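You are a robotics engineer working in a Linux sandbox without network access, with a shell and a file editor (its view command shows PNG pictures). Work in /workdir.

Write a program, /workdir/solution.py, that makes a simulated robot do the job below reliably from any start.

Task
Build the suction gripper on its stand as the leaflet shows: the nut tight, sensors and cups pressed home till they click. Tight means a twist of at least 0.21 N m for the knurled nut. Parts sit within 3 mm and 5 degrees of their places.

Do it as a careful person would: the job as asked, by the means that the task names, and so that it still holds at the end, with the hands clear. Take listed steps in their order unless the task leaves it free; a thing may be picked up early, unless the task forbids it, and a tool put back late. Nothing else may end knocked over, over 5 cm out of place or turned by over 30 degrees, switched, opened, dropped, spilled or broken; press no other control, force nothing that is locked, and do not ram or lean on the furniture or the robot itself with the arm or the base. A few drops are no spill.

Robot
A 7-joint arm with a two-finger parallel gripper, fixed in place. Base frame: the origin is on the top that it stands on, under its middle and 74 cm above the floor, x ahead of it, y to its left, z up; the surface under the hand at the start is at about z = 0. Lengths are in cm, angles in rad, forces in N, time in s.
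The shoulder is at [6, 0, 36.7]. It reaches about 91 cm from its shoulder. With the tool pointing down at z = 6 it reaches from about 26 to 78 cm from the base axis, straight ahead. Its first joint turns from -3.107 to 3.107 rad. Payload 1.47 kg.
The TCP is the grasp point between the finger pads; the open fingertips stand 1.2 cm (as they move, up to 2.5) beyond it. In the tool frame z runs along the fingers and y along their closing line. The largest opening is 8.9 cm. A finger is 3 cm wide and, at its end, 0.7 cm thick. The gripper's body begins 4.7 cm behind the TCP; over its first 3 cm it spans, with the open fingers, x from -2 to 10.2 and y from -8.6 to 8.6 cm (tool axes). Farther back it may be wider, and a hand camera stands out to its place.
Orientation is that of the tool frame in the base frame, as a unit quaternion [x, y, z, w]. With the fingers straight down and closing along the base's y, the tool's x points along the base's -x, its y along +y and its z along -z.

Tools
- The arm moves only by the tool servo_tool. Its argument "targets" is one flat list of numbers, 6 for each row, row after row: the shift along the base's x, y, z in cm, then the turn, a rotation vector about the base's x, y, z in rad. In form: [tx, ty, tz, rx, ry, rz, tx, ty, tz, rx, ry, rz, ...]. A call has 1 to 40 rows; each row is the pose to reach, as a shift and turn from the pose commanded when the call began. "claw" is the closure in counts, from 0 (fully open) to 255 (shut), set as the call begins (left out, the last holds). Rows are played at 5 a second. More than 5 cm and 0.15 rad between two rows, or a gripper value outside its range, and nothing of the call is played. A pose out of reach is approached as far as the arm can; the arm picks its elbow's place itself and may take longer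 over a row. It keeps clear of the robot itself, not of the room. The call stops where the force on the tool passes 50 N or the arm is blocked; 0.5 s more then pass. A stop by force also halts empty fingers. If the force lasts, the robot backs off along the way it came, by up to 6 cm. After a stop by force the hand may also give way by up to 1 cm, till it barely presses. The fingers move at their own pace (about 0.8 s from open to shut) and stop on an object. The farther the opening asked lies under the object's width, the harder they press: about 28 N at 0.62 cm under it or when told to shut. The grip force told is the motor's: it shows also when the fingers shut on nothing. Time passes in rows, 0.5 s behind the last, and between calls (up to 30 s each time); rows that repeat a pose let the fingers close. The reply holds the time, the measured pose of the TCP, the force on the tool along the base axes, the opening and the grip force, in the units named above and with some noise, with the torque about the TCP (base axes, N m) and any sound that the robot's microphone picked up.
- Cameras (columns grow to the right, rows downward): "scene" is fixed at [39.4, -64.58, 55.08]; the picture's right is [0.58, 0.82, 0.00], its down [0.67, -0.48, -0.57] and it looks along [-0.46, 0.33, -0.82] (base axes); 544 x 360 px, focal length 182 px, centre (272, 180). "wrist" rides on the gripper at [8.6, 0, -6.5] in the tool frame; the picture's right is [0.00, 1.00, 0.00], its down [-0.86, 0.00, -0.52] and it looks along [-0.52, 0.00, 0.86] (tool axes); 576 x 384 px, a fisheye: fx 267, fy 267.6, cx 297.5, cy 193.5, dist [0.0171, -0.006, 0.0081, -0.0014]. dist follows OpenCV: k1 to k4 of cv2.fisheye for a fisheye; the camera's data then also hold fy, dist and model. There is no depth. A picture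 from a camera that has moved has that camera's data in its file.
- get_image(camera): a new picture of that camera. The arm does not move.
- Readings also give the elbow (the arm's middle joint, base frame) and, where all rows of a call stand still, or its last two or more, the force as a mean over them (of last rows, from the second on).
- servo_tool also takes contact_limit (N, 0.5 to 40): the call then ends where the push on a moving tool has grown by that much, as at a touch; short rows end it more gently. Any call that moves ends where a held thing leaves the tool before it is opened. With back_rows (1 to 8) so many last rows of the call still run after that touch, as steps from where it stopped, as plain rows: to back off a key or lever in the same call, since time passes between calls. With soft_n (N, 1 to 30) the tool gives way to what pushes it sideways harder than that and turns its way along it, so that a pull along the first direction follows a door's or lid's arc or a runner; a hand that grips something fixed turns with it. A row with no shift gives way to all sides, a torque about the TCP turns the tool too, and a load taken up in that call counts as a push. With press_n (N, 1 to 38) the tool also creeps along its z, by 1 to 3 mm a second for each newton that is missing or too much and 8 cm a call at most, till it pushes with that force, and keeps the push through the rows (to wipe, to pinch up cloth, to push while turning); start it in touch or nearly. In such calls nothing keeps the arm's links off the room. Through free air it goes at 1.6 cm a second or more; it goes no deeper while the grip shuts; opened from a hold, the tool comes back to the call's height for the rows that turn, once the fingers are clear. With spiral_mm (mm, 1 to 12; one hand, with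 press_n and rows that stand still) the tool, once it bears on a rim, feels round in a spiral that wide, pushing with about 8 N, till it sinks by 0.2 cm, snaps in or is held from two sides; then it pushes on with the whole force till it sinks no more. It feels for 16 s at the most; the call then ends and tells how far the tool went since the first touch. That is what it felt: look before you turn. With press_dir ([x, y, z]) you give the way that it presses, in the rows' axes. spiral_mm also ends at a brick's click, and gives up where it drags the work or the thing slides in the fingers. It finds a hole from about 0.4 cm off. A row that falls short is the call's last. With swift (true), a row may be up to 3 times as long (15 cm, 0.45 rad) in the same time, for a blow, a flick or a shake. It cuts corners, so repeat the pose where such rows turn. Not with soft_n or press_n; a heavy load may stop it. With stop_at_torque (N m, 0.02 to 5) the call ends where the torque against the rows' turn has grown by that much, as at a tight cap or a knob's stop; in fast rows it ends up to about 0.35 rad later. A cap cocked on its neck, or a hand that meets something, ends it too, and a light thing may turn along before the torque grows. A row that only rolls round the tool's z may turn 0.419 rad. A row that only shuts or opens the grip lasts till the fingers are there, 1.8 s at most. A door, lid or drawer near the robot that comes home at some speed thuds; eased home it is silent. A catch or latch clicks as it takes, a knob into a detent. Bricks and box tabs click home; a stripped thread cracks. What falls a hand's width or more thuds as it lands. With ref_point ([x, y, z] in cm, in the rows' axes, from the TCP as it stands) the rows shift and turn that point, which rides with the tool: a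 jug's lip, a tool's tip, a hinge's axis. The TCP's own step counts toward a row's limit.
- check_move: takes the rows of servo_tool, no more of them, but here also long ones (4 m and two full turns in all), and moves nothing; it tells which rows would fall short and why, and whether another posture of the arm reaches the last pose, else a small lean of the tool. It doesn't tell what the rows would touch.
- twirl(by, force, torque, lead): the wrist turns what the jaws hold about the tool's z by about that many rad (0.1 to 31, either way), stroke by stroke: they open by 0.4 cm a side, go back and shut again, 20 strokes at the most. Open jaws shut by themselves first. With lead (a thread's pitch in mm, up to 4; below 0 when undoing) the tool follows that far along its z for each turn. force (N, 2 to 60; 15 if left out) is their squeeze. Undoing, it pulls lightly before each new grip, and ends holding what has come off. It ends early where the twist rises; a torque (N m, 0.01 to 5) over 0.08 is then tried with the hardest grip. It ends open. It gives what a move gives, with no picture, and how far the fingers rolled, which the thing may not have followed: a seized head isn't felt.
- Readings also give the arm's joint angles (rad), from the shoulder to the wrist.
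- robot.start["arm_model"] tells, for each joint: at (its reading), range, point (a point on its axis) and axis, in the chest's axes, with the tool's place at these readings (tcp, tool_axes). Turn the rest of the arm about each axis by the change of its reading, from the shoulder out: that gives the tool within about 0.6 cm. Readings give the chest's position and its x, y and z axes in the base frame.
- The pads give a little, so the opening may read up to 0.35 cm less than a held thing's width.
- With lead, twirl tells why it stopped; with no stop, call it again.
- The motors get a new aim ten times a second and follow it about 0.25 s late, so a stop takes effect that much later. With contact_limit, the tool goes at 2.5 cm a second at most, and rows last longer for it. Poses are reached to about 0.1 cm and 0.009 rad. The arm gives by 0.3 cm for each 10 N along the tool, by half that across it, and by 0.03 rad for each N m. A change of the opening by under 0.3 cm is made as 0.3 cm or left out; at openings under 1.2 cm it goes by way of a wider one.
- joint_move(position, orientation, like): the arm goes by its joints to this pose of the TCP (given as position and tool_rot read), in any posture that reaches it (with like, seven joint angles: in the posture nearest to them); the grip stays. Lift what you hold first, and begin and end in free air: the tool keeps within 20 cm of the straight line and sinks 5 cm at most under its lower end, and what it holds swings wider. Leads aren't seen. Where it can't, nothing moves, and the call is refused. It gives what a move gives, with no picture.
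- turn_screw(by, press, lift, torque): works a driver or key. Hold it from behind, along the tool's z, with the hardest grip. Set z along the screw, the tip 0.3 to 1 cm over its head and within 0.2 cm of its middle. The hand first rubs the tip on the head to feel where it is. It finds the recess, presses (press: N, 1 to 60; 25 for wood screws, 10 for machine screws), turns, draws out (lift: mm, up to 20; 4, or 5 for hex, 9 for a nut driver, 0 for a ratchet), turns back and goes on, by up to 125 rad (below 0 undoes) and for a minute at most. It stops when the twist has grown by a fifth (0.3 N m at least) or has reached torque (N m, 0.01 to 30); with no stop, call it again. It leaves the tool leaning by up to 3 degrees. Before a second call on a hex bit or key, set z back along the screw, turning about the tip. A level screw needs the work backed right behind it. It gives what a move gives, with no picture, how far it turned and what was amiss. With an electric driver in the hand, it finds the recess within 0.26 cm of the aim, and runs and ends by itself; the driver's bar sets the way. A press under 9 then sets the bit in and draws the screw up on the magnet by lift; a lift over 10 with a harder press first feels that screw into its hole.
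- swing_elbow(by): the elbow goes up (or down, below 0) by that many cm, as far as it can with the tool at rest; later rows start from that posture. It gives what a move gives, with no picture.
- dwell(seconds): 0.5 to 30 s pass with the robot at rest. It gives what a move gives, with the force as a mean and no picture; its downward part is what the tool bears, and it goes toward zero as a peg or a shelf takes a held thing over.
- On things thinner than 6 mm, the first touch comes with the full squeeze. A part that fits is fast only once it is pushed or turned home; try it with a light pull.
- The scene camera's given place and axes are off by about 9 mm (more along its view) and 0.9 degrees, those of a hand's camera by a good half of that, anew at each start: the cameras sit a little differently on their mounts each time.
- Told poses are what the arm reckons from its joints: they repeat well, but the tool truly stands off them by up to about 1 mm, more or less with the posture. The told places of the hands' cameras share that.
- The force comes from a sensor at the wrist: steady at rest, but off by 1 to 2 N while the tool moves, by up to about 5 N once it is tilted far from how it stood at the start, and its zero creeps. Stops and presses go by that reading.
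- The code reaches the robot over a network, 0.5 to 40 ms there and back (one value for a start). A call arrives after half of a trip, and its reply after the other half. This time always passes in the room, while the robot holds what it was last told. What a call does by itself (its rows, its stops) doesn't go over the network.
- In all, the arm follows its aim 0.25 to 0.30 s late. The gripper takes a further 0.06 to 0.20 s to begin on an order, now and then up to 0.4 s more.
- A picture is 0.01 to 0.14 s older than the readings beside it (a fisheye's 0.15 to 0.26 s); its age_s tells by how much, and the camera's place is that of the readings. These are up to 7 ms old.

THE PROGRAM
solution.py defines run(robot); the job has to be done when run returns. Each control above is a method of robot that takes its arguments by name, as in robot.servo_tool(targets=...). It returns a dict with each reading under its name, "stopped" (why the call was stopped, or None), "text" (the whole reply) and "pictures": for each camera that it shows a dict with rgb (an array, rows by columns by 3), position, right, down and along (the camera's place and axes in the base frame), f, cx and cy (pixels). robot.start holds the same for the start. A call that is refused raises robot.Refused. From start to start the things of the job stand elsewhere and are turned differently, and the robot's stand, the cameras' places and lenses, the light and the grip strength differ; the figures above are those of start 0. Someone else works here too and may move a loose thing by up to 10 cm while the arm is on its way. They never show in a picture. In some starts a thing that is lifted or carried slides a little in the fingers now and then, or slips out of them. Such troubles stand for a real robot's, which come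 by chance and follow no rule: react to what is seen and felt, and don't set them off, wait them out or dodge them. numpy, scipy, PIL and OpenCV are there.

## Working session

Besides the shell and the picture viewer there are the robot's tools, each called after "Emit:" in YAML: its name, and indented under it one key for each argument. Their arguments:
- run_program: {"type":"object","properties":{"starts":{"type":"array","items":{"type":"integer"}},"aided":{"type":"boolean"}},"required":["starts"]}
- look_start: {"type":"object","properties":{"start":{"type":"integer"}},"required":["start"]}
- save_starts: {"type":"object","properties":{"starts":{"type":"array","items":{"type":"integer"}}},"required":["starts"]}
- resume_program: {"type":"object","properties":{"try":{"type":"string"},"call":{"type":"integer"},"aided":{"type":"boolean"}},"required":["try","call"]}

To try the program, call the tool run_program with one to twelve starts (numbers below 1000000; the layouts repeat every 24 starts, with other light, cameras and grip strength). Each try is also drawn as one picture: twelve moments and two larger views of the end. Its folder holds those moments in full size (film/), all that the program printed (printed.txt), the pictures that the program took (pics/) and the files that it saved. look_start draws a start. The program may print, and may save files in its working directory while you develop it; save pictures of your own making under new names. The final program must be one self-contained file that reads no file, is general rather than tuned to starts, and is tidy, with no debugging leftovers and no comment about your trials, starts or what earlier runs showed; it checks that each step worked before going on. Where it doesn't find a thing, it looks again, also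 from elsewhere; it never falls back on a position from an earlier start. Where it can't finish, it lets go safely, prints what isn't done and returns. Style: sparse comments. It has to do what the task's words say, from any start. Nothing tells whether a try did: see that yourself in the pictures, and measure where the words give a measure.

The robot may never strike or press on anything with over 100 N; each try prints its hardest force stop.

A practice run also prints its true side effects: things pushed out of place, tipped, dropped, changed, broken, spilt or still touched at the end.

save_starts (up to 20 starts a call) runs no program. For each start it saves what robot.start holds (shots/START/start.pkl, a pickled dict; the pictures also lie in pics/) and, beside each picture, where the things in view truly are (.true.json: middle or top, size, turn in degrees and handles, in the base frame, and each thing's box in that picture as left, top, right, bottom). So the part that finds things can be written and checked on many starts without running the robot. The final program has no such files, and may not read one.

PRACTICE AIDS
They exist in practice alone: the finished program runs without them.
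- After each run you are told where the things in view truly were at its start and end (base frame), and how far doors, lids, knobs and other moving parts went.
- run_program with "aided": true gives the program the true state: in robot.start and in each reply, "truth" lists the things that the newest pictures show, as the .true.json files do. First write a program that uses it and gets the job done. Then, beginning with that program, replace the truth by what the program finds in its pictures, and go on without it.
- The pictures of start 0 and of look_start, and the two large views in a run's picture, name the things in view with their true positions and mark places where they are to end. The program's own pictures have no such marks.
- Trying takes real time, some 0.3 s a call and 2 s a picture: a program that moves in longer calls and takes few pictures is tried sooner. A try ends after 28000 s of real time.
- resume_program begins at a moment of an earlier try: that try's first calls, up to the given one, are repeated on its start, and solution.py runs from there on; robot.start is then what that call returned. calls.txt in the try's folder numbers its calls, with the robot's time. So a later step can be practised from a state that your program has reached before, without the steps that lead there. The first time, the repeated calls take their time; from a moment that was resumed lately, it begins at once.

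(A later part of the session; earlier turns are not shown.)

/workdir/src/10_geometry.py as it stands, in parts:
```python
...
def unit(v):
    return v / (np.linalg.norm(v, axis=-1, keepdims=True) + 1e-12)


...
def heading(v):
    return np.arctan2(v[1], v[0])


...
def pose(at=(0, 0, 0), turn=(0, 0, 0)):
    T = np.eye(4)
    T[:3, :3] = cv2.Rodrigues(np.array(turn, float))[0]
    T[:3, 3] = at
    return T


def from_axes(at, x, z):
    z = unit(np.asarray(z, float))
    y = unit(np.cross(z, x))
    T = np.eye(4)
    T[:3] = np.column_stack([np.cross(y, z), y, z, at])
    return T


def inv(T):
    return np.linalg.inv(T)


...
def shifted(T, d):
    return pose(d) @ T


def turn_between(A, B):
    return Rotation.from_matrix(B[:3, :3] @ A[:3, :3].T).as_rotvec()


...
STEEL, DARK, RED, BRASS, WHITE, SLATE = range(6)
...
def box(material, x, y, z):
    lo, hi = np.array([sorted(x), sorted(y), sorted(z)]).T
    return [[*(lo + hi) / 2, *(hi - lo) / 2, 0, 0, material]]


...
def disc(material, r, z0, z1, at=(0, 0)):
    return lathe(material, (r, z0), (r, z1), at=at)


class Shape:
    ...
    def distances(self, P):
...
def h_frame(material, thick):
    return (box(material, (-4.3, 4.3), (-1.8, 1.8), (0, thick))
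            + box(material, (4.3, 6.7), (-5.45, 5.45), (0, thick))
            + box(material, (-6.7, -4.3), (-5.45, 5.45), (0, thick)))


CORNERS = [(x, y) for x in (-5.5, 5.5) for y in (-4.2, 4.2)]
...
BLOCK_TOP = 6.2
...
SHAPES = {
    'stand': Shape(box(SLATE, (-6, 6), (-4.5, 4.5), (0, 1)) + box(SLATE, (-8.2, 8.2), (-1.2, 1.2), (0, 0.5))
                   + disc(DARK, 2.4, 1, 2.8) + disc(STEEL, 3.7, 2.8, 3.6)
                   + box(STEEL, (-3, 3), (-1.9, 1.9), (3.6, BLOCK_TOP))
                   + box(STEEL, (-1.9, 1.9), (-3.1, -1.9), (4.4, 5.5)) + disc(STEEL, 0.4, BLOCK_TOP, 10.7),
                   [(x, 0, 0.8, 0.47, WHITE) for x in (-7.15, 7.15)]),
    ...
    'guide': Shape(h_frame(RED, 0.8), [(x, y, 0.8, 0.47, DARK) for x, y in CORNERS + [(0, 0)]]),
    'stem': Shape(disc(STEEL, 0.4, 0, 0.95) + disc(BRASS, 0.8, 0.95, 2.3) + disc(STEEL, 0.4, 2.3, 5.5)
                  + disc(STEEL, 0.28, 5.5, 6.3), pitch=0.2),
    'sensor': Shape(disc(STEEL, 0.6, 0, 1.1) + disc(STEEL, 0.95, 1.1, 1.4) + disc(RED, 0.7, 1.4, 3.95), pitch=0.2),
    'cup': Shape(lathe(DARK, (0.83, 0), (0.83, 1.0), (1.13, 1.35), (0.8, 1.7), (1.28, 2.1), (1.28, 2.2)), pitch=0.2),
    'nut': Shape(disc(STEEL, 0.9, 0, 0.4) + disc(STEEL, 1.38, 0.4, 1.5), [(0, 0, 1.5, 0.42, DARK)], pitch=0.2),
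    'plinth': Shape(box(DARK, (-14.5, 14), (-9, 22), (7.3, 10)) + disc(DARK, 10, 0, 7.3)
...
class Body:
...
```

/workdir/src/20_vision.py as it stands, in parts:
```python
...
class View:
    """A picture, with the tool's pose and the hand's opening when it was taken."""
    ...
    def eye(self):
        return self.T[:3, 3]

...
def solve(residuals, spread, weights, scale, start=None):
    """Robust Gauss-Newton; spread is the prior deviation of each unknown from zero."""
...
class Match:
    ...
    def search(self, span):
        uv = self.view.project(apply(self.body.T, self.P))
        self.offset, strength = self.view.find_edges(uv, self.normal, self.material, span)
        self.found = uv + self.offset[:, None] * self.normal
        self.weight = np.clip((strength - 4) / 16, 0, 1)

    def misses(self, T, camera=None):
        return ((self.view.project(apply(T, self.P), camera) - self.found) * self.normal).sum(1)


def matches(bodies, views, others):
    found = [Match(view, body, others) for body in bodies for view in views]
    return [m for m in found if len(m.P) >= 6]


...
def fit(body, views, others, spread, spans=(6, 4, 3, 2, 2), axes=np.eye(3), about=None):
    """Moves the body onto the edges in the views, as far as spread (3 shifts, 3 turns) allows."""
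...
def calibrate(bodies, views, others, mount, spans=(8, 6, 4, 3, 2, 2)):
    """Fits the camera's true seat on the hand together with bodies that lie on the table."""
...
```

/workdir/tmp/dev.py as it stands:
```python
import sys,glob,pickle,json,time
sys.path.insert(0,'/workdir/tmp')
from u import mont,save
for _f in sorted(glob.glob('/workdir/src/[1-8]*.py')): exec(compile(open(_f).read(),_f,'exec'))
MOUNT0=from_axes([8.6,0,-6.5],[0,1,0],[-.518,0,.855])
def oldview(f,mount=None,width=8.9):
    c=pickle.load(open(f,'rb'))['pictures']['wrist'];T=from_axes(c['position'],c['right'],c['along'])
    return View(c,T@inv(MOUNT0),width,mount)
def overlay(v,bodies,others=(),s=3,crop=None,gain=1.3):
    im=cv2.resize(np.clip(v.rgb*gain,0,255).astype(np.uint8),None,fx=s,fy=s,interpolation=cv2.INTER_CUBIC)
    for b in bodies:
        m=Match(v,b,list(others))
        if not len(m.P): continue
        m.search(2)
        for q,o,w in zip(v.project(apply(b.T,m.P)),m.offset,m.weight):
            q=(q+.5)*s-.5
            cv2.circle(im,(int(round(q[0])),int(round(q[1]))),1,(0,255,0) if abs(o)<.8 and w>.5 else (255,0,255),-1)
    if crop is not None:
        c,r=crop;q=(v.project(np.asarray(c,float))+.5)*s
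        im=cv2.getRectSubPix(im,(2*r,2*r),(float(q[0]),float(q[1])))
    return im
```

View /workdir/tmp/a.png

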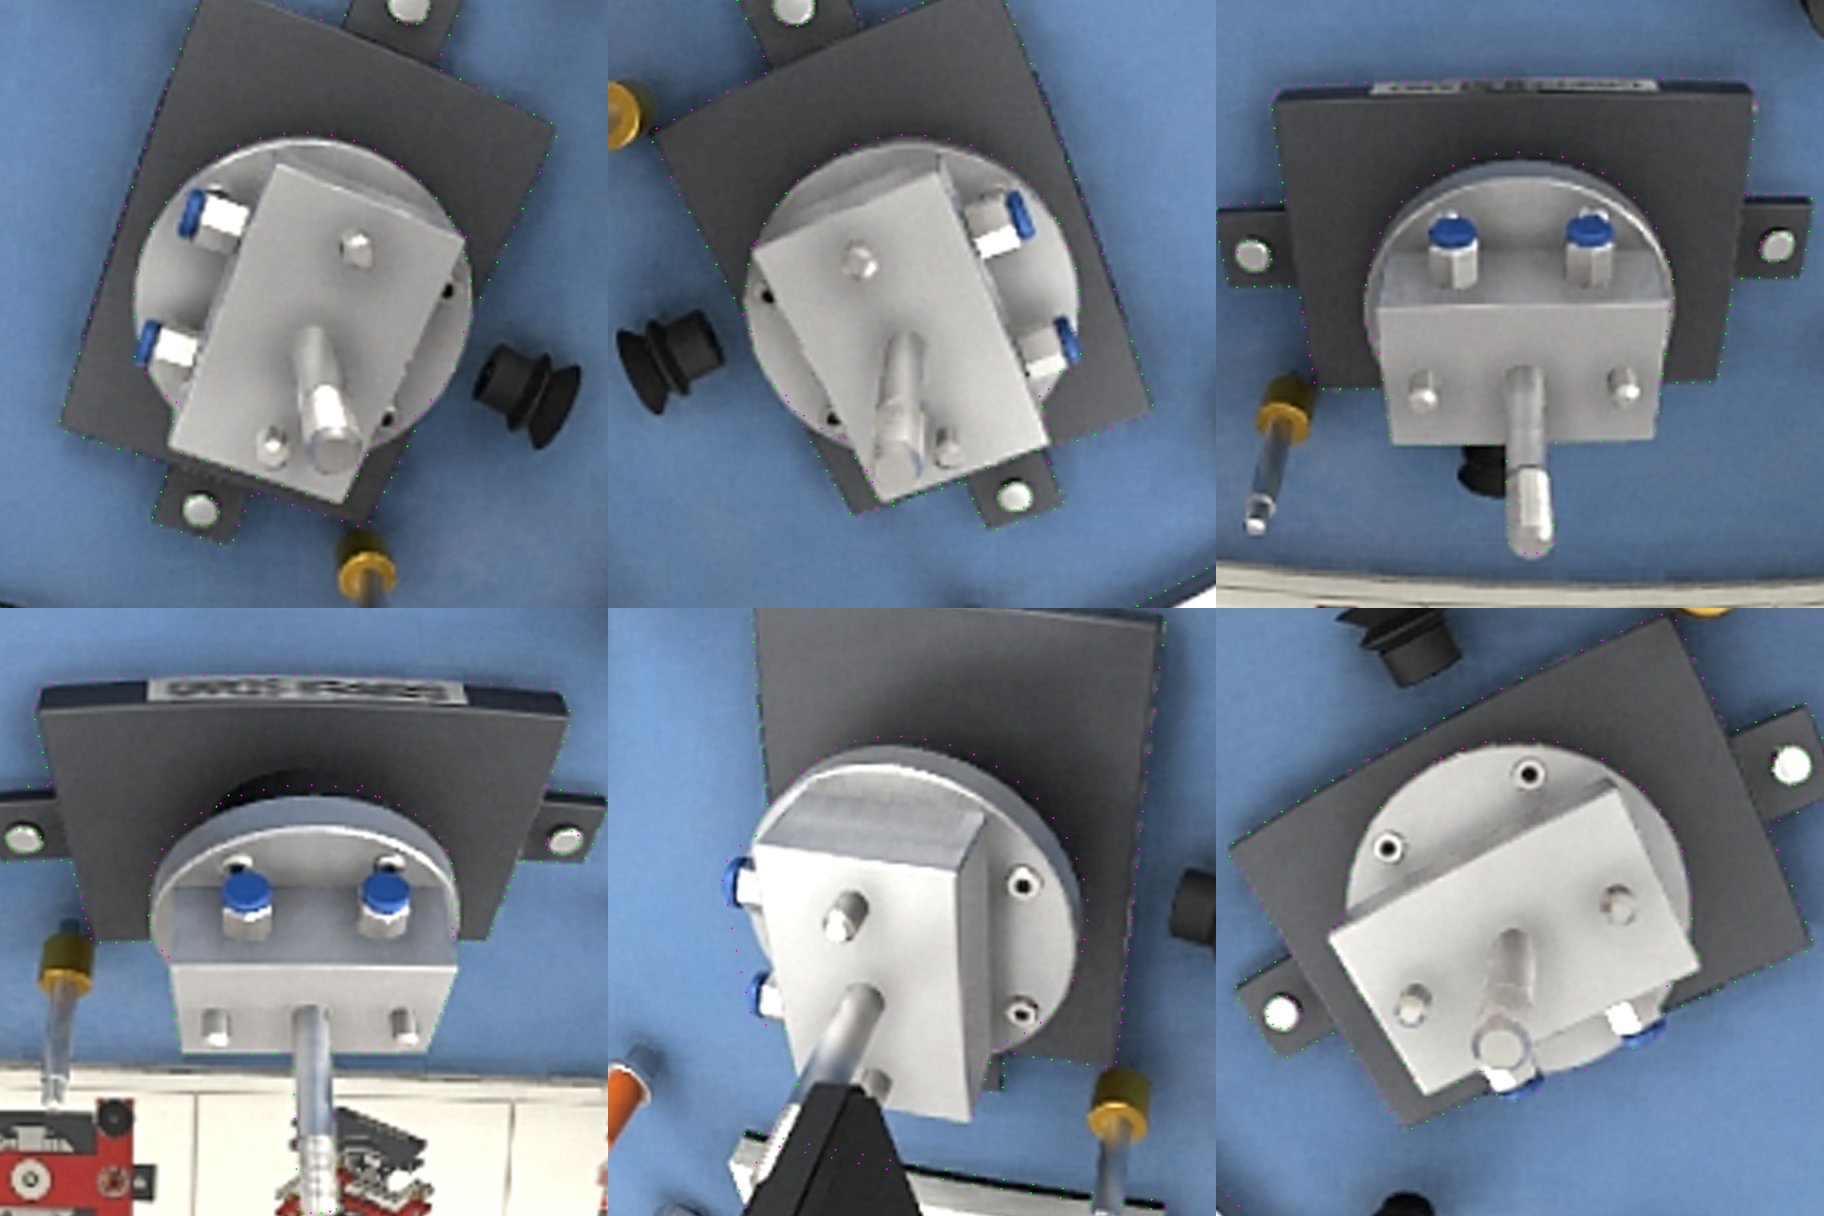

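```bash
cd /workdir; cat >> tmp/dev.py <<'E'
def dims(items):
    """items: list of (body, views, others); joint LSQ over face offsets and per-body planar poses"""
    sh=items[0][0].shape;ns=len(sh.mid);nm=len(sh.marks);rows=[];rs=[];ws=[];nb=len(items)
    N=ns*6+nm*2+3*nb
    for k,(b,views,others) in enumerate(items):
      for m in matches([b],views,others):
        m.search(3);r=m.misses(b.T);P=m.P.copy();G=[]
        for a in np.eye(3):
            m.P=P+1e-3*a;G.append((m.misses(b.T)-r)/1e-3)
        G=np.array(G).T;d=abs(sh.distances(P));d+=(sh.material[None]!=m.material[:,None])*9
        for n,(p,g) in enumerate(zip(P,G)):
            J=np.zeros(N);mk=[j for j,(x,y,z,rr,_) in enumerate(sh.marks) if abs(np.linalg.norm(p-(x,y,z))-rr)<1e-4 and abs(p[2]-z)<1e-4]
            if mk:
                j=mk[0];J[ns*6+2*j]=g@unit(p-sh.marks[j][:3]);J[ns*6+2*j+1]=g[2]
            else:
                i=d[n].argmin();q=p-sh.mid[i];h=sh.half[i];f=(q[2]/h[2]+1)/2
                if sh.round[i]:
                    e=g@unit(q*[1,1,0])
                    if sh.slope[i]: J[i*6]=e*(1-f);J[i*6+1]=e*f
                    else: J[i*6]=e
                else:
                    for a in (0,1):
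                        if abs(abs(q[a])-h[a])<1e-4:
                            if abs(sh.mid[i][a])<1e-6: J[i*6+2*a]=g[a]*np.sign(q[a])
                            else: J[i*6+2*a+int(q[a]>0)]=g[a]
                J[i*6+4]=g[2]*(1-f)*(sh.mid[i][2]-h[2]>.01);J[i*6+5]=g[2]*f
            gw=b.T[:3,:3]@g;J[N-3*k-3:N-3*k]=gw[0],gw[1],g@np.cross(Z,p)
            rows.append(J);rs.append(r[n]);ws.append(m.weight[n])
    J=np.array(rows);r=np.array(rs);w0=np.array(ws);x=np.zeros(N)
    for sc in (2,2,1,1,.7,.7,.7):
        w=w0/(1+((r+J@x)/sc)**2)**2;H=J.T@(w[:,None]*J)+np.eye(N)*10;x=-np.linalg.solve(H,J.T@(w*r))
    sd=np.sqrt(np.diag(np.linalg.inv(H)))
    f=lambda v,j: f'{v+x[j]:.2f}' + ('' if sd[j]<.03 else '?' if sd[j]<.08 else '??')
    for i in range(ns):
        c,h=sh.mid[i],sh.half[i];j=i*6
        if sh.round[i]: s='r '+(f(h[0]-sh.slope[i]*h[2],j)+' '+f(h[0]+sh.slope[i]*h[2],j+1) if sh.slope[i] else f(h[0],j))
        else: s=' '.join('xy'[a]+' '+(f(h[a],j+2*a) if abs(c[a])<1e-6 else f(c[a]-h[a],j+2*a)+'..'+f(c[a]+h[a],j+2*a+1)) for a in (0,1))
        print('  ',s,'z',f(c[2]-h[2],j+4),f(c[2]+h[2],j+5))
    for j,mk in enumerate(sh.marks): print('   mark r',f(mk[3],ns*6+2*j),'z',f(mk[2],ns*6+2*j+1),end=';')
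    print()
E
sed -i 's/disc(STEEL, 3.7, 2.8, 3.6)/disc(STEEL, 3.5, 2.8, 3.6)/' src/10_geometry.py
cat > tmp/t.py <<'E'
exec(open('tmp/dev.py').read())
D='runs/008_start7'
V={f.split('/')[-1][:-4]:oldview(f) for f in sorted(glob.glob(D+'/*.pkl'))}
yaw=lambda d:(0,0,np.radians(d))
stand=Body('stand',pose((39.85,28,0),yaw(45.3)));car=Body('carrier',pose((31.2,9.8,0),yaw(57)));hold=Body('holder',pose((56.9,43.5,0),yaw(45)));gd=Body('guide',pose((22.6,-6,0),yaw(44)))
al=[stand,car,hold,gd]
vs=list(V.values())
t=time.time();m,s=calibrate(al,vs,al,np.eye(4));print(time.time()-t,s,m[:3,3],turn_between(np.eye(4),m))
near=lambda b,d:[v for v in vs if np.linalg.norm(v.eye-b.centre)<d]
for b in al:
    print(b.kind,b.T[:3,3],np.degrees(heading(b.T[:3,0])));dims([(b,near(b,28),al)])
sp=[1,1,0,0,0,0]
for kind,ps in dict(stem=[(55,19.8),(41.4,36.1),(70.9,24)],sensor=[(55.6,26.8),(29.8,21.9)],cup=[(45.7,16.2),(39.7,17.2)],nut=[(63.5,32.8)]).items():
    bs=[Body(kind,pose((*p,0))) for p in ps]
    for b in bs: fit(b,near(b,24),al,sp);print(kind,b.T[:3,3].round(2),b.score,b.seen)
    dims([(b,near(b,24),al) for b in bs])
E
python3 tmp/t.py
```

```text
1.5616731643676758 0.6583649884157023 [-0.14809884 -0.2176465   1.01187257] [ 0.00441872 -0.00095648  0.00340202]
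stand [3.99369421e+01 2.80630114e+01 3.45979460e-03] 45.034628547631755
   x 5.96 y 4.49 z 0.00?? 0.98
   x 8.17 y 1.19 z 0.00?? 0.48
   r 2.45 z 1.00?? 2.80??
   r 3.62 z 3.07 3.41?
   x 2.97 y 1.86 z 3.60?? 6.20
   x 1.86? y -3.08..-1.90?? z 4.26?? 5.41?
   r 0.39 z 6.20?? 10.74
   mark r 0.46 z 0.78;   mark r 0.46 z 0.78;
carrier [3.11933434e+01 9.90546887e+00 2.99506492e-03] 56.96115569971238
   x 4.30?? y 1.78 z 0.00?? 1.01
   x 4.33..6.66 y 5.46 z 0.00?? 1.04
   x -6.66..-4.30 y 5.47 z 0.00?? 1.01
   r 1.07? z 1.00?? 2.42?
   mark r 0.44 z 0.98;   mark r 0.42 z 1.00;   mark r 0.43 z 1.00;   mark r 0.42 z 1.01;   mark r 0.44 z 2.43;
holder [5.68827708e+01 4.36223493e+01 2.23713658e-02] 45.05057044440942
   x 10.10 y 7.50 z 0.00?? 0.40??
   x 10.02 y 7.51 z 0.37? 1.63

guide [ 2.26232787e+01 -5.87964865e+00  7.03053129e-03] 44.03879411031186
   x 4.30?? y 1.78 z 0.00?? 0.81?
   x 4.32..6.70 y 5.49 z 0.00?? 0.78
   x -6.67?..-4.34 y 5.48 z 0.00?? 0.81?
   mark r 0.47 z 0.80?;   mark r 0.45 z 0.79;   mark r 0.47 z 0.77;   mark r 0.47 z 0.78;   mark r 0.47 z 0.79?;
stem [54.95 19.87  0.  ] 0.6604034048363387 686
stem [41.36 36.24  0.  ] 0.6470881154161183 471
stem [70.95 24.15  0.  ] 0.6822309031752904 74
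   r 0.38 z 0.00?? 0.95??
   r 0.76 z 0.93 2.32
   r 0.39 z 2.34? 5.53
   r 0.26 z 5.50?? 6.26

sensor [55.64 26.88  0.  ] 0.505321285662099 613
sensor [29.79 22.02  0.  ] 0.5800145698820212 294
   r 0.53 z 0.00?? 1.10??
   r 0.93 z 1.35? 1.50?
   r 0.69 z 1.36? 3.92

cup [45.73 16.35  0.  ] 0.7481162685246344 774
cup [39.66 17.33  0.  ] 0.7923368659167571 1013
   r 0.82 z 0.00?? 1.00??
   r 0.85?? 1.16 z 0.98?? 1.31
   r 1.13?? 0.80?? z 1.35?? 1.70??
   r 0.82?? 1.29 z 1.68?? 2.16
   r 1.29 z 2.13 2.18

nut [63.5  32.94  0.  ] 0.5948243418550225 356
   r 0.70? z 0.00?? 0.40??
   r 1.35 z 0.59 1.54
   mark r 0.43 z 1.54;
```

```bash
cd /workdir; python3 - <<'E'
s=open('src/10_geometry.py').read()
s=s.replace("box(SLATE, (-6, 6), (-4.5, 4.5), (0, 1)) + box(SLATE, (-8.2, 8.2), (-1.2, 1.2), (0, 0.5))","box(SLATE, (-5.97, 5.97), (-4.49, 4.49), (0, 1)) + box(SLATE, (-8.18, 8.18), (-1.2, 1.2), (0, 0.5))")
s=s.replace("disc(DARK, 2.4, 1, 2.8) + disc(STEEL, 3.5, 2.8, 3.6)","disc(DARK, 2.45, 1, 3) + disc(STEEL, 3.6, 3, 3.7)").replace("box(STEEL, (-3, 3), (-1.9, 1.9), (3.6, BLOCK_TOP))","box(STEEL, (-2.98, 2.98), (-1.88, 1.88), (3.7, BLOCK_TOP))")
s=s.replace("(-3.1, -1.9), (4.4, 5.5)) + disc(STEEL, 0.4, BLOCK_TOP, 10.7)","(-3.1, -1.88), (4.3, 5.4)) + disc(STEEL, 0.4, BLOCK_TOP, 10.75)")
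s=s.replace("(-4.3, 4.3), (-1.8, 1.8)","(-4.32, 4.32), (-1.79, 1.79)").replace("(4.3, 6.7), (-5.45, 5.45)","(4.32, 6.68), (-5.48, 5.48)").replace("(-6.7, -4.3), (-5.45, 5.45)","(-6.68, -4.32), (-5.48, 5.48)")
s=s.replace("disc(BRASS, 0.8, 0.95, 2.3)","disc(BRASS, 0.78, 0.93, 2.32)").replace("disc(STEEL, 0.4, 0, 0.95)","disc(STEEL, 0.39, 0, 0.93)").replace("disc(STEEL, 0.4, 2.3, 5.5)","disc(STEEL, 0.39, 2.32, 5.5)").replace("disc(STEEL, 0.28, 5.5, 6.3)","disc(STEEL, 0.27, 5.5, 6.28)")
s=s.replace("disc(STEEL, 0.6, 0, 1.1) + disc(STEEL, 0.95, 1.1, 1.4) + disc(RED, 0.7, 1.4, 3.95)","disc(STEEL, 0.58, 0, 1.2) + disc(STEEL, 0.93, 1.2, 1.45) + disc(RED, 0.69, 1.45, 3.93)")
s=s.replace("(0.83, 1.0), (1.13, 1.35), (0.8, 1.7), (1.28, 2.1), (1.28, 2.2)","(0.83, 1.0), (1.16, 1.32), (0.82, 1.68), (1.29, 2.13), (1.29, 2.19)")
s=s.replace("disc(STEEL, 0.9, 0, 0.4) + disc(STEEL, 1.38, 0.4, 1.5), [(0, 0, 1.5, 0.42, DARK)]","disc(STEEL, 0.8, 0, 0.5) + disc(STEEL, 1.36, 0.5, 1.52), [(0, 0, 1.52, 0.42, DARK)]")
open('src/10_geometry.py','w').write(s)
E
cat > src/x_arm.py <<'E'

import pickle
def downT(p, yaw): return from_axes(p, [np.cos(yaw), np.sin(yaw), 0], -Z)
def fmt(T): return f"{T[:3,3].round(2)} yaw {np.degrees(heading(T[:3,0])):.2f} ax {T[:3,2].round(3)}"
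class A:
    def __init__(s, robot):
        s.r = robot; s.note(robot.start); s.mount = np.eye(4); s.n = 0
    def note(s, o):
        s.o = o; s.T = pose(o['position']); s.T[:3,:3] = Rotation.from_quat(o['tool_rot']).as_matrix(); s.w = o['width']; return o
    def show(s, tag):
        o = s.o
        extra = [l for l in o['text'].split('\n') if l.split(':')[0] not in ('t','position','tool_rot','ft_force','torque','width','grasp_force','joint angles','elbow','chest position','chest axes','truth') and not l.startswith('joints allow')]
        print(tag, o['t'], o['position'], 'F', o['ft_force'], o['torque'], 'w', o['width'], o['grasp_force'], o['stopped'], extra)
    def rel(s, d, w=(0,0,0), step=4, hold=0, **kw):
        n = max(1, int(np.ceil(max(np.linalg.norm(d)/step, np.linalg.norm(w)/.14))))
        rows = [np.r_[d, w]*min(i+1, n)/n for i in range(n+hold)]
        return s.note(s.r.servo_tool(targets=[float(v) for v in np.ravel(rows)], **kw))
    def go(s, T, **kw):
        return s.rel(T[:3,3]-s.T[:3,3], turn_between(s.T, T), **kw)
    def via(s, T, z=20, **kw):
        s.rel([0,0,max(0,z-s.T[2,3])]); s.go(shifted(T, [0,0,z-T[2,3]])); return s.go(T, **kw)
    def grip(s, w):
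        return s.rel([0,0,0], claw=int(np.clip(round((8.89-w)/.0349),0,255)))
    def look(s, name):
        v = View(s.r.get_image(camera='wrist')['pictures']['wrist'], s.T, s.w, s.mount)
        pickle.dump((v.data, v.tool, s.w, s.mount), open(f'v_{name}.pkl','wb')); return v
E
cat > src/exp2.py <<'E'
def run(robot):
    a = A(robot); yaw = lambda d: (0,0,np.radians(d))
    a.note(robot.joint_move(position=[40, 22, 30], orientation=list(Rotation.from_matrix(downT([0,0,0],0.4)[:3,:3]).as_quat()), like=[0.4,-0.2,0,2.2,0,1.1,0]))
    a.mount = pose([-0.148,-0.218,1.012],[.0044,-.001,.0034])
    stand=Body('stand',pose((39.93,28.06,0),yaw(45.05)));car=Body('carrier',pose((31.2,9.9,0),yaw(57)));gd=Body('guide',pose((22.6,-5.9,0),yaw(44)))
    al=[stand]
    def put(b, hold, target, hover, name, ref, lim=4):
        a.via(shifted(target, [0,0,hover]) @ inv(hold), hold=2)
        v = a.look(name+'_hover'); b.T = a.T @ hold
        T0 = ref.T.copy(); fit(ref, [v], al+[b], [.2,.2,.02,0,0,.01], spans=(3,2,2)); target = ref.T @ inv(T0) @ target
        print(' ref', fmt(ref.T), ref.score, ref.seen, 'was', fmt(T0))
        fit(b, [v], al, [.2,.2,.02,.003,.003,.02 if b.kind in ('carrier','guide') else 0], spans=(4,3,2,2)); print(' held', fmt(inv(a.T)@b.T), b.score, b.seen, 'was', fmt(hold))
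        d = target[:3,3]-b.T[:3,3]; w = turn_between(b.T,target)
        a.rel([d[0],d[1],0], [0,0,w[2]], hold=1)
        print(' expect z', a.T[2,3]+d[2])
        a.rel([0,0,d[2]-.3], step=.25, contact_limit=lim) if abs(d[2])<9 else 0; a.show(' touch')
        a.note(robot.dwell(seconds=.5)); a.show(' dwell')
        b.T = target
    def pick(b, h, ang, opening, name):
        G = downT(b.T[:3,3]+[0,0,h+2.47], ang)
        a.via(shifted(G,[0,0,7]), hold=2, claw=int((8.89-opening)/.0349))
        v = a.look(name+'_over'); fit(b,[v],al,[1,1,0,0,0,.1 if b.kind in ('carrier','guide') else 0]); print(name, fmt(b.T), b.score, b.seen)
        G = downT(b.T[:3,3]+[0,0,h+2.47], ang)
        a.go(G, step=1, hold=2); a.show(' at'); a.look(name+'_at')
        a.grip(0); a.show(' shut'); a.look(name+'_shut')
        hold = inv(a.T) @ b.T
        a.rel([0,0,3], step=1, hold=3); a.show(' lifted'); a.look(name+'_lift')
        return hold
    def release(w):
        a.grip(w); a.show(' open'); a.rel([0,0,7], step=2, hold=2)
    # the stem beside the stand first
    st=Body('stem',pose((41.4,36.2,0)))
    hold=pick(st,2.6,np.radians(-45),2.2,'s0')
    a.via(pose((48,8,1))@inv(hold)); a.rel([0,0,-1.3],step=.1,contact_limit=2); a.show(' set'); release(2.2); a.look('s0_done')
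    st.T=pose((48,8,0))
    hold=pick(car,.15,np.radians(57),5.2,'car')
    put(car,hold,stand.T@pose((0,0,6.2)),5.2,'car',stand); release(5.2); al.append(car); a.look('car_done')
    for k,(p,c) in enumerate(zip([(48,8),(55,19.9),(70.9,24.1)],CORNERS)):
        st=Body('stem',pose((*p,0)))
        hold=pick(st,2.6,np.radians(20),2.2,f'stem{k}')
        put(st,hold,car.T@pose((*c,.07),yaw(0)),2.2,f'stem{k}',car); release(2.2); al.append(st); a.look(f'stem{k}_done')
E
cat src/10_geometry.py src/20_vision.py src/x_arm.py src/exp2.py > solution.py
```

```text
(no output)
```

Emit:
run_program:
  starts: [7]
  aided: true

```text
start 7: the program ran to its end; ended at 111 s after 98 calls; force stops 0; side effects: none; picture: runs/011_start7/film.png
truly, at the start (base frame, cm): carrier frame middle [31.2, 9.8, 1.2], turned 57.0 degrees; guide frame middle [22.6, -6.0, 0.5], turned 44.0 degrees; cup stem middle [55.0, 19.8, 3.2], turned 66.0 degrees; cup stem middle [41.4, 36.1, 3.2], turned -37.0 degrees; cup stem middle [59.0, 59.9, 3.2], turned -33.0 degrees; cup stem middle [70.9, 24.0, 3.2], turned 116.0 degrees; suction cup middle [45.7, 16.2, 1.1], turned -155.0 degrees; suction cup middle [39.7, 17.2, 1.1], turned -159.0 degrees; suction cup middle [35.6, 33.1, 1.1], turned -145.0 degrees; suction cup middle [72.3, 45.6, 1.1], turned 95.0 degrees; board sensor middle [29.8, 21.9, 2.0], turned -46.0 degrees; board sensor middle [55.6, 26.8, 2.0], turned 93.0 degrees; knurled nut middle [63.5, 32.8, 0.8], turned 99.0 degrees; parts holder middle [56.9, 43.5, 0.8], turned 45.0 degrees
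truly, at the end (base frame, cm): carrier frame middle [40.0, 28.0, 7.4], turned 46.0 degrees; guide frame middle [22.6, -6.0, 0.5], turned 44.0 degrees; cup stem middle [33.2, 26.9, 9.5], turned 113.0 degrees; cup stem middle [46.9, 29.0, 9.5], turned 167.0 degrees; suction cup middle [45.7, 16.2, 1.1], turned -155.0 degrees; suction cup middle [39.7, 17.2, 1.1], turned -159.0 degrees; suction cup middle [35.6, 33.1, 1.1], turned -145.0 degrees; suction cup middle [72.3, 45.6, 1.1], turned 95.0 degrees; board sensor middle [29.8, 21.9, 2.0], turned -46.0 degrees; board sensor middle [55.6, 26.8, 2.0], turned 93.0 degrees; knurled nut middle [63.5, 32.8, 0.8], turned 99.0 degrees; parts holder middle [56.9, 43.5, 0.8], turned 45.0 degrees; leaflet middle [20.9, 43.4, 13.3], turned 40.0 degrees
 [0.03, 0.01, 0.01] w 0.8 27.9 None ['mean force: [0.16, -0.26, 0.19]']
 lifted 78.3 [54.98, 19.84, 8.01] F [-0.1, -0.2, -0.5] [0.04, -0.01, 0.0] w 0.8 27.8 None ['mean force: [-0.2, -0.18, -0.18]']
 ref [40.   28.07  6.17] yaw 45.99 ax [0. 0. 1.] 0.8300553538951817 130 was [39.96 28.06  6.19] yaw 45.47 ax [0. 0. 1.]
 held [0.07 0.01 5.07] yaw 20.04 ax [ 0.002  0.    -1.   ] 0.7674064007500637 12 was [-0.02  0.02  5.06] yaw 20.04 ax [ 0.002  0.    -1.   ]
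 expect z 11.328482740139568
 touch 86.5 [33.18, 26.98, 11.35] F [0.1, -0.4, 2.4] [0.02, 0.0, 0.0] w 0.8 28.0 stopped in row 10: the force on the tool changed by as much as was asked; the commanded pose now lies on the row's line, as far along as the tool got ["stopped in row 10: the force on the tool changed by as much as was asked; the commanded pose now lies on the row's line, as far along as the tool got"]
 dwell 87.5 [33.17, 26.98, 11.35] F [0.7, 0.3, 2.5] [-0.03, -0.04, 0.01] w 0.8 27.8 None ['mean force: [0.42, -0.07, 2.49]']
 open 88.4 [33.13, 26.97, 11.29] F [-0.3, 0.0, -0.1] [0.01, -0.04, 0.01] w 2.17 0.1 None ['mean force: [-0.04, -0.1, 0.62]']
stem2 [70.92 24.11  0.  ] yaw 0.00 ax [0. 0. 1.] 0.8086974868781126 82
 at 97.1 [70.87, 24.1, 5.11] F [0.0, -0.2, 0.2] [0.04, 0.01, 0.01] w 2.17 0.1 None ['mean force: [-0.04, -0.04, -0.02]']
 shut 98.2 [70.86, 24.1, 5.09] F [-0.1, -0.1, 0.2] [0.03, 0.0, 0.0] w 0.8 27.8 None ['mean force: [-0.08, -0.16, 0.17]']
 lifted 100.0 [70.88, 24.11, 8.09] F [-0.3, 0.1, -0.3] [-0.01, -0.03, 0.01] w 0.8 27.7 None ['mean force: [-0.26, 0.01, -0.25]']
 ref [40.   28.02  6.19] yaw 45.55 ax [0. 0. 1.] 0.9260167749136162 114 was [40.   28.07  6.17] yaw 45.99 ax [0. 0. 1.]
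 held [ 0.12 -0.04  5.09] yaw 19.81 ax [ 0.004 -0.001 -1.   ] 0.9873122198321181 12 was [0.04 0.02 5.09] yaw 19.81 ax [ 0.004 -0.001 -1.   ]
 expect z 11.362920995720119
 touch 107.6 [46.86, 28.95, 12.17] F [-0.2, 0.1, -0.3] [-0.02, -0.03, 0.0] w 0.8 28.1 stopped in row 8: the force on the tool changed by as much as was asked; the commanded pose now lies on the row's line, as far along as the tool got ["stopped in row 8: the force on the tool changed by as much as was asked; the commanded pose now lies on the row's line, as far along as the tool got"]
 dwell 108.6 [46.86, 28.95, 12.18] F [-0.3, 0.1, -0.2] [-0.02, -0.04, 0.01] w 0.8 28.2 None ['mean force: [-0.17, -0.05, -0.27]']
 open 109.8 [46.86, 28.95, 12.17] F [-0.3, 0.0, 0.1] [0.0, -0.04, 0.01] w 2.17 0.0 None ['mean force: [-0.19, -0.07, -0.03]']
```

```bash
cd /workdir; ls; ls src tmp runs; wc -l src/*.py; cat src/10_geometry.py
```

```text
pics
runs
shots
solution.py
src
start0
tmp
runs:
002_start1
004_start3
005_start3
006_start7
007_start7
008_start7
009_start9
010_start9
011_start7

src:
10_geometry.py
20_vision.py
base.py
exp1.py
exp2.py
x_arm.py

tmp:
a.png
ba.py
dev.py
m_scene0.png
m_scene1.png
m_wrist0.png
m_wrist1.png
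mont.py
t.py
u.py
  241 src/10_geometry.py
  179 src/20_vision.py
   45 src/base.py
   26 src/exp1.py
   41 src/exp2.py
   26 src/x_arm.py
  558 total
"""Builds the suction gripper on its stand. Lengths are in cm, angles in rad, poses are 4 x 4."""
import itertools
from functools import lru_cache

import cv2
import numpy as np
from scipy import ndimage
from scipy.spatial.transform import Rotation

X, Y, Z = np.eye(3)


# ---------------------------------------------------------------- geometry

def unit(v):
    return v / (np.linalg.norm(v, axis=-1, keepdims=True) + 1e-12)


def wrap(a):
    return (a + np.pi) % (2 * np.pi) - np.pi


def heading(v):
    return np.arctan2(v[1], v[0])


def angle(a, b):
    return np.arccos(np.clip(unit(a) @ unit(b), -1, 1))


def pose(at=(0, 0, 0), turn=(0, 0, 0)):
    T = np.eye(4)
    T[:3, :3] = cv2.Rodrigues(np.array(turn, float))[0]
    T[:3, 3] = at
    return T


def from_axes(at, x, z):
    z = unit(np.asarray(z, float))
    y = unit(np.cross(z, x))
    T = np.eye(4)
    T[:3] = np.column_stack([np.cross(y, z), y, z, at])
    return T


def inv(T):
    return np.linalg.inv(T)


def apply(T, P):
    return np.asarray(P, float) @ T[:3, :3].T + T[:3, 3]


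def shifted(T, d):
    return pose(d) @ T


def turn_between(A, B):
    return Rotation.from_matrix(B[:3, :3] @ A[:3, :3].T).as_rotvec()


def ring(r, z=0.0, n=24, at=(0, 0)):
    a = (np.arange(n) + 0.5) * 2 * np.pi / n
    return np.column_stack([at[0] + r * np.cos(a), at[1] + r * np.sin(a), np.full(n, z)])


# ---------------------------------------------------------------- shapes

STEEL, DARK, RED, BRASS, WHITE, SLATE = range(6)
# The mix of R, G and B in which each material stands out; steel can be lighter or darker than its ground.
CONTRAST = np.array([[0.6, 0.4, 0], [-0.33, -0.33, -0.34], [1, -0.5, -0.5], [0.5, 0.5, -1], [0.6, 0.4, 0],
                     [0, -0.3, -0.7]])


def box(material, x, y, z):
    lo, hi = np.array([sorted(x), sorted(y), sorted(z)]).T
    return [[*(lo + hi) / 2, *(hi - lo) / 2, 0, 0, material]]


def lathe(material, *profile, at=(0, 0)):
    return [[*at, (z0 + z1) / 2, (r0 + r1) / 2, (r0 + r1) / 2, (z1 - z0) / 2, 1, (r1 - r0) / (z1 - z0), material]
            for (r0, z0), (r1, z1) in zip(profile, profile[1:]) if z1 > z0]


def disc(material, r, z0, z1, at=(0, 0)):
    return lathe(material, (r, z0), (r, z1), at=at)


class Shape:
    """Boxes and upright cones, with round marks (x, y, z, radius, material) on their top faces."""

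    def __init__(self, solids, marks=(), pitch=0.5):
        s = np.array(solids, float)
        self.mid, self.half, self.round, self.slope = s[:, :3], s[:, 3:6], s[:, 6] > 0, s[:, 7]
        self.material = s[:, 8].astype(int)
        self.marks, self.pitch = marks, pitch
        reach = self.half + np.outer(abs(self.slope) * self.half[:, 2], [1, 1, 0])
        self.lo, self.hi = (self.mid - reach).min(0), (self.mid + reach).max(0)
        self.centre = (self.lo + self.hi) / 2

    def distances(self, P):
        q = P[:, None, :] - self.mid
        d = abs(q) - self.half
        r = self.round
        level = np.clip(q[:, r, 2], -self.half[r, 2], self.half[r, 2])
        d[:, r, 0] = np.hypot(q[:, r, 0], q[:, r, 1]) - self.half[r, 0] - self.slope[r] * level
        d[:, r, 1] = -99
        return np.linalg.norm(np.maximum(d, 0), axis=2) + np.minimum(d.max(2), 0)

    @lru_cache(64)
    def skin(self):
        """Points all over the surface."""
        out = []
        for mid, half, is_round, slope in zip(self.mid, self.half, self.round, self.slope):
            step = max(0.4, min(half.min(), 1.5))
            ticks = [np.linspace(-h, h, int(np.ceil(2 * h / step)) + 1) for h in half]
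            if is_round:
                out += [mid + ring(half[0] + slope * z, z, 12) for z in ticks[2]]
            else:
                P = np.stack(np.meshgrid(*ticks), -1).reshape(-1, 3)
                out.append(mid + P[(abs(P) > half - 1e-6).any(1)])
        return np.vstack(out)

    @lru_cache(64)
    def creases(self):
        """Points on the sharp edges: rows of point, both faces' normals and material."""
        rows = []
        for mid, half, is_round, slope, material in zip(self.mid, self.half, self.round, self.slope, self.material):
            if is_round:
                for s in (-1, 1):
                    r = half[0] + s * slope * half[2]
                    for n in ring(1, n=max(12, int(2 * np.pi * r / self.pitch))):
                        rows.append([*(mid + r * n + s * half[2] * Z), *(s * Z), *unit(n - slope * Z), material])
                continue
            for k, s, t in itertools.product(range(3), (-1, 1), (-1, 1)):
                along, a, b = np.roll(np.eye(3), -k, 0)
                n = max(1, int(2 * half[k] / self.pitch))
                for u in (np.arange(n) + 0.5) * 2 / n - 1:
                    rows.append([*(mid + half * (u * along + s * a + t * b)), *(s * a), *(t * b), material])
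        return np.array(rows)

    def contour(self, eye):
        """Outline as seen from eye: points, tangents, outward directions, materials, and which are marks."""
        c = self.creases()
        P, a, b = c[:, :3], c[:, 3:6], c[:, 6:9]
        keep = ((eye - P) * a).sum(1) * ((eye - P) * b).sum(1) < 0
        rows = [np.column_stack([P, np.cross(a, b), a + b, c[:, 9], np.zeros(len(c))])[keep]]
        for i in np.flatnonzero(self.round):
            e, r, h, slope = eye - self.mid[i], self.half[i, 0], self.half[i, 2], self.slope[i]
            k = (r + slope * e[2]) / (np.hypot(e[0], e[1]) + 1e-9)
            count = max(1, int(2 * np.hypot(h, h * slope) / self.pitch))
            for side in (-1, 1) if abs(k) < 1 else ():
                t = heading(e) + side * np.arccos(k)
                n = np.array([np.cos(t), np.sin(t), 0])
                rows += [[*(self.mid[i] + (r + slope * z) * n + z * Z), *(Z + slope * n), *(n - slope * Z),
                          self.material[i], 0] for z in ((np.arange(count) + 0.5) * 2 / count - 1) * h]
        for x, y, z, r, material in self.marks:
            if unit(eye - (x, y, z))[2] > 0.3:
                rows += [[*((x, y, z) + r * n), -n[1], n[0], 0, *n, material, 1] for n in ring(1, n=12)]
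        rows = np.vstack(rows)
        P, tangent = rows[:, :3], unit(rows[:, 3:6])
        out = unit(np.cross(tangent, eye - P))
        out *= np.sign((out * rows[:, 6:9]).sum(1))[:, None]
        return P, tangent, out, rows[:, 9].astype(int), rows[:, 10] > 0


def h_frame(material, thick):
    return (box(material, (-4.32, 4.32), (-1.79, 1.79), (0, thick))
            + box(material, (4.32, 6.68), (-5.48, 5.48), (0, thick))
            + box(material, (-6.68, -4.32), (-5.48, 5.48), (0, thick)))


CORNERS = [(x, y) for x in (-5.5, 5.5) for y in (-4.2, 4.2)]
GROMMETS = [(-5.5, 0), (5.5, 0)]
BLOCK_TOP = 6.2
HOLDER_TOP = 1.6
SHAPES = {
    'stand': Shape(box(SLATE, (-5.97, 5.97), (-4.49, 4.49), (0, 1)) + box(SLATE, (-8.18, 8.18), (-1.2, 1.2), (0, 0.5))
                   + disc(DARK, 2.45, 1, 3) + disc(STEEL, 3.6, 3, 3.7)
                   + box(STEEL, (-2.98, 2.98), (-1.88, 1.88), (3.7, BLOCK_TOP))
                   + box(STEEL, (-1.9, 1.9), (-3.1, -1.88), (4.3, 5.4)) + disc(STEEL, 0.4, BLOCK_TOP, 10.75),
                   [(x, 0, 0.8, 0.47, WHITE) for x in (-7.15, 7.15)]),
    'holder': Shape(box(DARK, (-10, 10), (-7.5, 7.5), (0, 0.4)) + box(WHITE, (-10, 10), (-7.5, 7.5), (0.4, HOLDER_TOP)),
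                    pitch=1.0),
    'leaflet': Shape(box(WHITE, (-21, 21), (0, 29.7), (-0.3, 0)), pitch=1.5),
    'carrier': Shape(h_frame(STEEL, 1.0) + disc(STEEL, 1.1, 1.0, 2.4),
                     [(x, y, 1.0, 0.44, DARK) for x, y in CORNERS] + [(0, 0, 2.4, 0.46, DARK)]),
    'guide': Shape(h_frame(RED, 0.8), [(x, y, 0.8, 0.47, DARK) for x, y in CORNERS + [(0, 0)]]),
    'stem': Shape(disc(STEEL, 0.39, 0, 0.93) + disc(BRASS, 0.78, 0.93, 2.32) + disc(STEEL, 0.39, 2.32, 5.5)
                  + disc(STEEL, 0.27, 5.5, 6.28), pitch=0.2),
    'sensor': Shape(disc(STEEL, 0.58, 0, 1.2) + disc(STEEL, 0.93, 1.2, 1.45) + disc(RED, 0.69, 1.45, 3.93), pitch=0.2),
    'cup': Shape(lathe(DARK, (0.83, 0), (0.83, 1.0), (1.16, 1.32), (0.82, 1.68), (1.29, 2.13), (1.29, 2.19)), pitch=0.2),
    'nut': Shape(disc(STEEL, 0.8, 0, 0.5) + disc(STEEL, 1.36, 0.5, 1.52), [(0, 0, 1.52, 0.42, DARK)], pitch=0.2),
    'plinth': Shape(box(DARK, (-14.5, 14), (-9, 22), (7.3, 10)) + disc(DARK, 10, 0, 7.3)
                    + disc(WHITE, 7, 10, 45, (6, 0)) + disc(DARK, 4, 10, 90, (-11, 17))),
    'wall': Shape(box(WHITE, (0, 20), (-200, 200), (-10, 200))),
}


def tip_depth(width):
    """How far the fingertips stand beyond the TCP; they move on an arc."""
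    return np.sqrt(5.5 ** 2 - (width / 2 - 0.9) ** 2) - 3.0


@lru_cache(64)
def hand_shape(width):
    g, tip = width / 2, tip_depth(width)
    solids = (box(WHITE, (-3.8, 3.8), (-5.3, 5.3), (-16, -6.5)) + box(WHITE, (-5, 5), (-5, 5), (-30, -16))
              + box(DARK, (-6.6, -3.8), (-2.5, 2.5), (-16, -9)) + box(DARK, (3.8, 8), (-0.9, 0.9), (-15, -9)))
    for s in (-1, 1):
        for inner, outer, back, front in ((0, 0.7, 1.9, 0), (0, 1.3, 4.2, 1.9), (0, 2.0, 5.6, 4.2), (0, 3.3, 6.5, 5.6),
                                          (0, min(5.0, 8.7 - g), 10, 6.5)):
            solids += box(DARK, (-1.52, 1.52), (s * (g + inner), s * (g + outer)), (tip - back, tip - front))
    return Shape(solids)


CAMERA_CASE = Shape(box(DARK, (7, 10.3), (-1.9, 1.9), (-10.5, -5.3)) + box(DARK, (7, 11.9), (-1.9, 1.9), (-10.5, -7)))


class Body:
    def __init__(self, kind, T, shape=None):
        self.kind, self.T, self.shape = kind, T, shape or SHAPES[kind]
        self.score = 0.0

    @property
    def centre(self):
        return apply(self.T, self.shape.centre)

    @property
    def axis(self):
        return self.T[:3, 2]

    def near(self, P, within):
        """Indices of the points that may lie within that distance, and their distances to each solid."""
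        q = (P - self.T[:3, 3]) @ self.T[:3, :3]
        i = np.flatnonzero(((q > self.shape.lo - within) & (q < self.shape.hi + within)).all(1))
        return i, self.shape.distances(q[i])

    def gap(self, P, within=2.5):
        i, d = self.near(P, within)
        return min(d.min(), within) if len(i) else within
```

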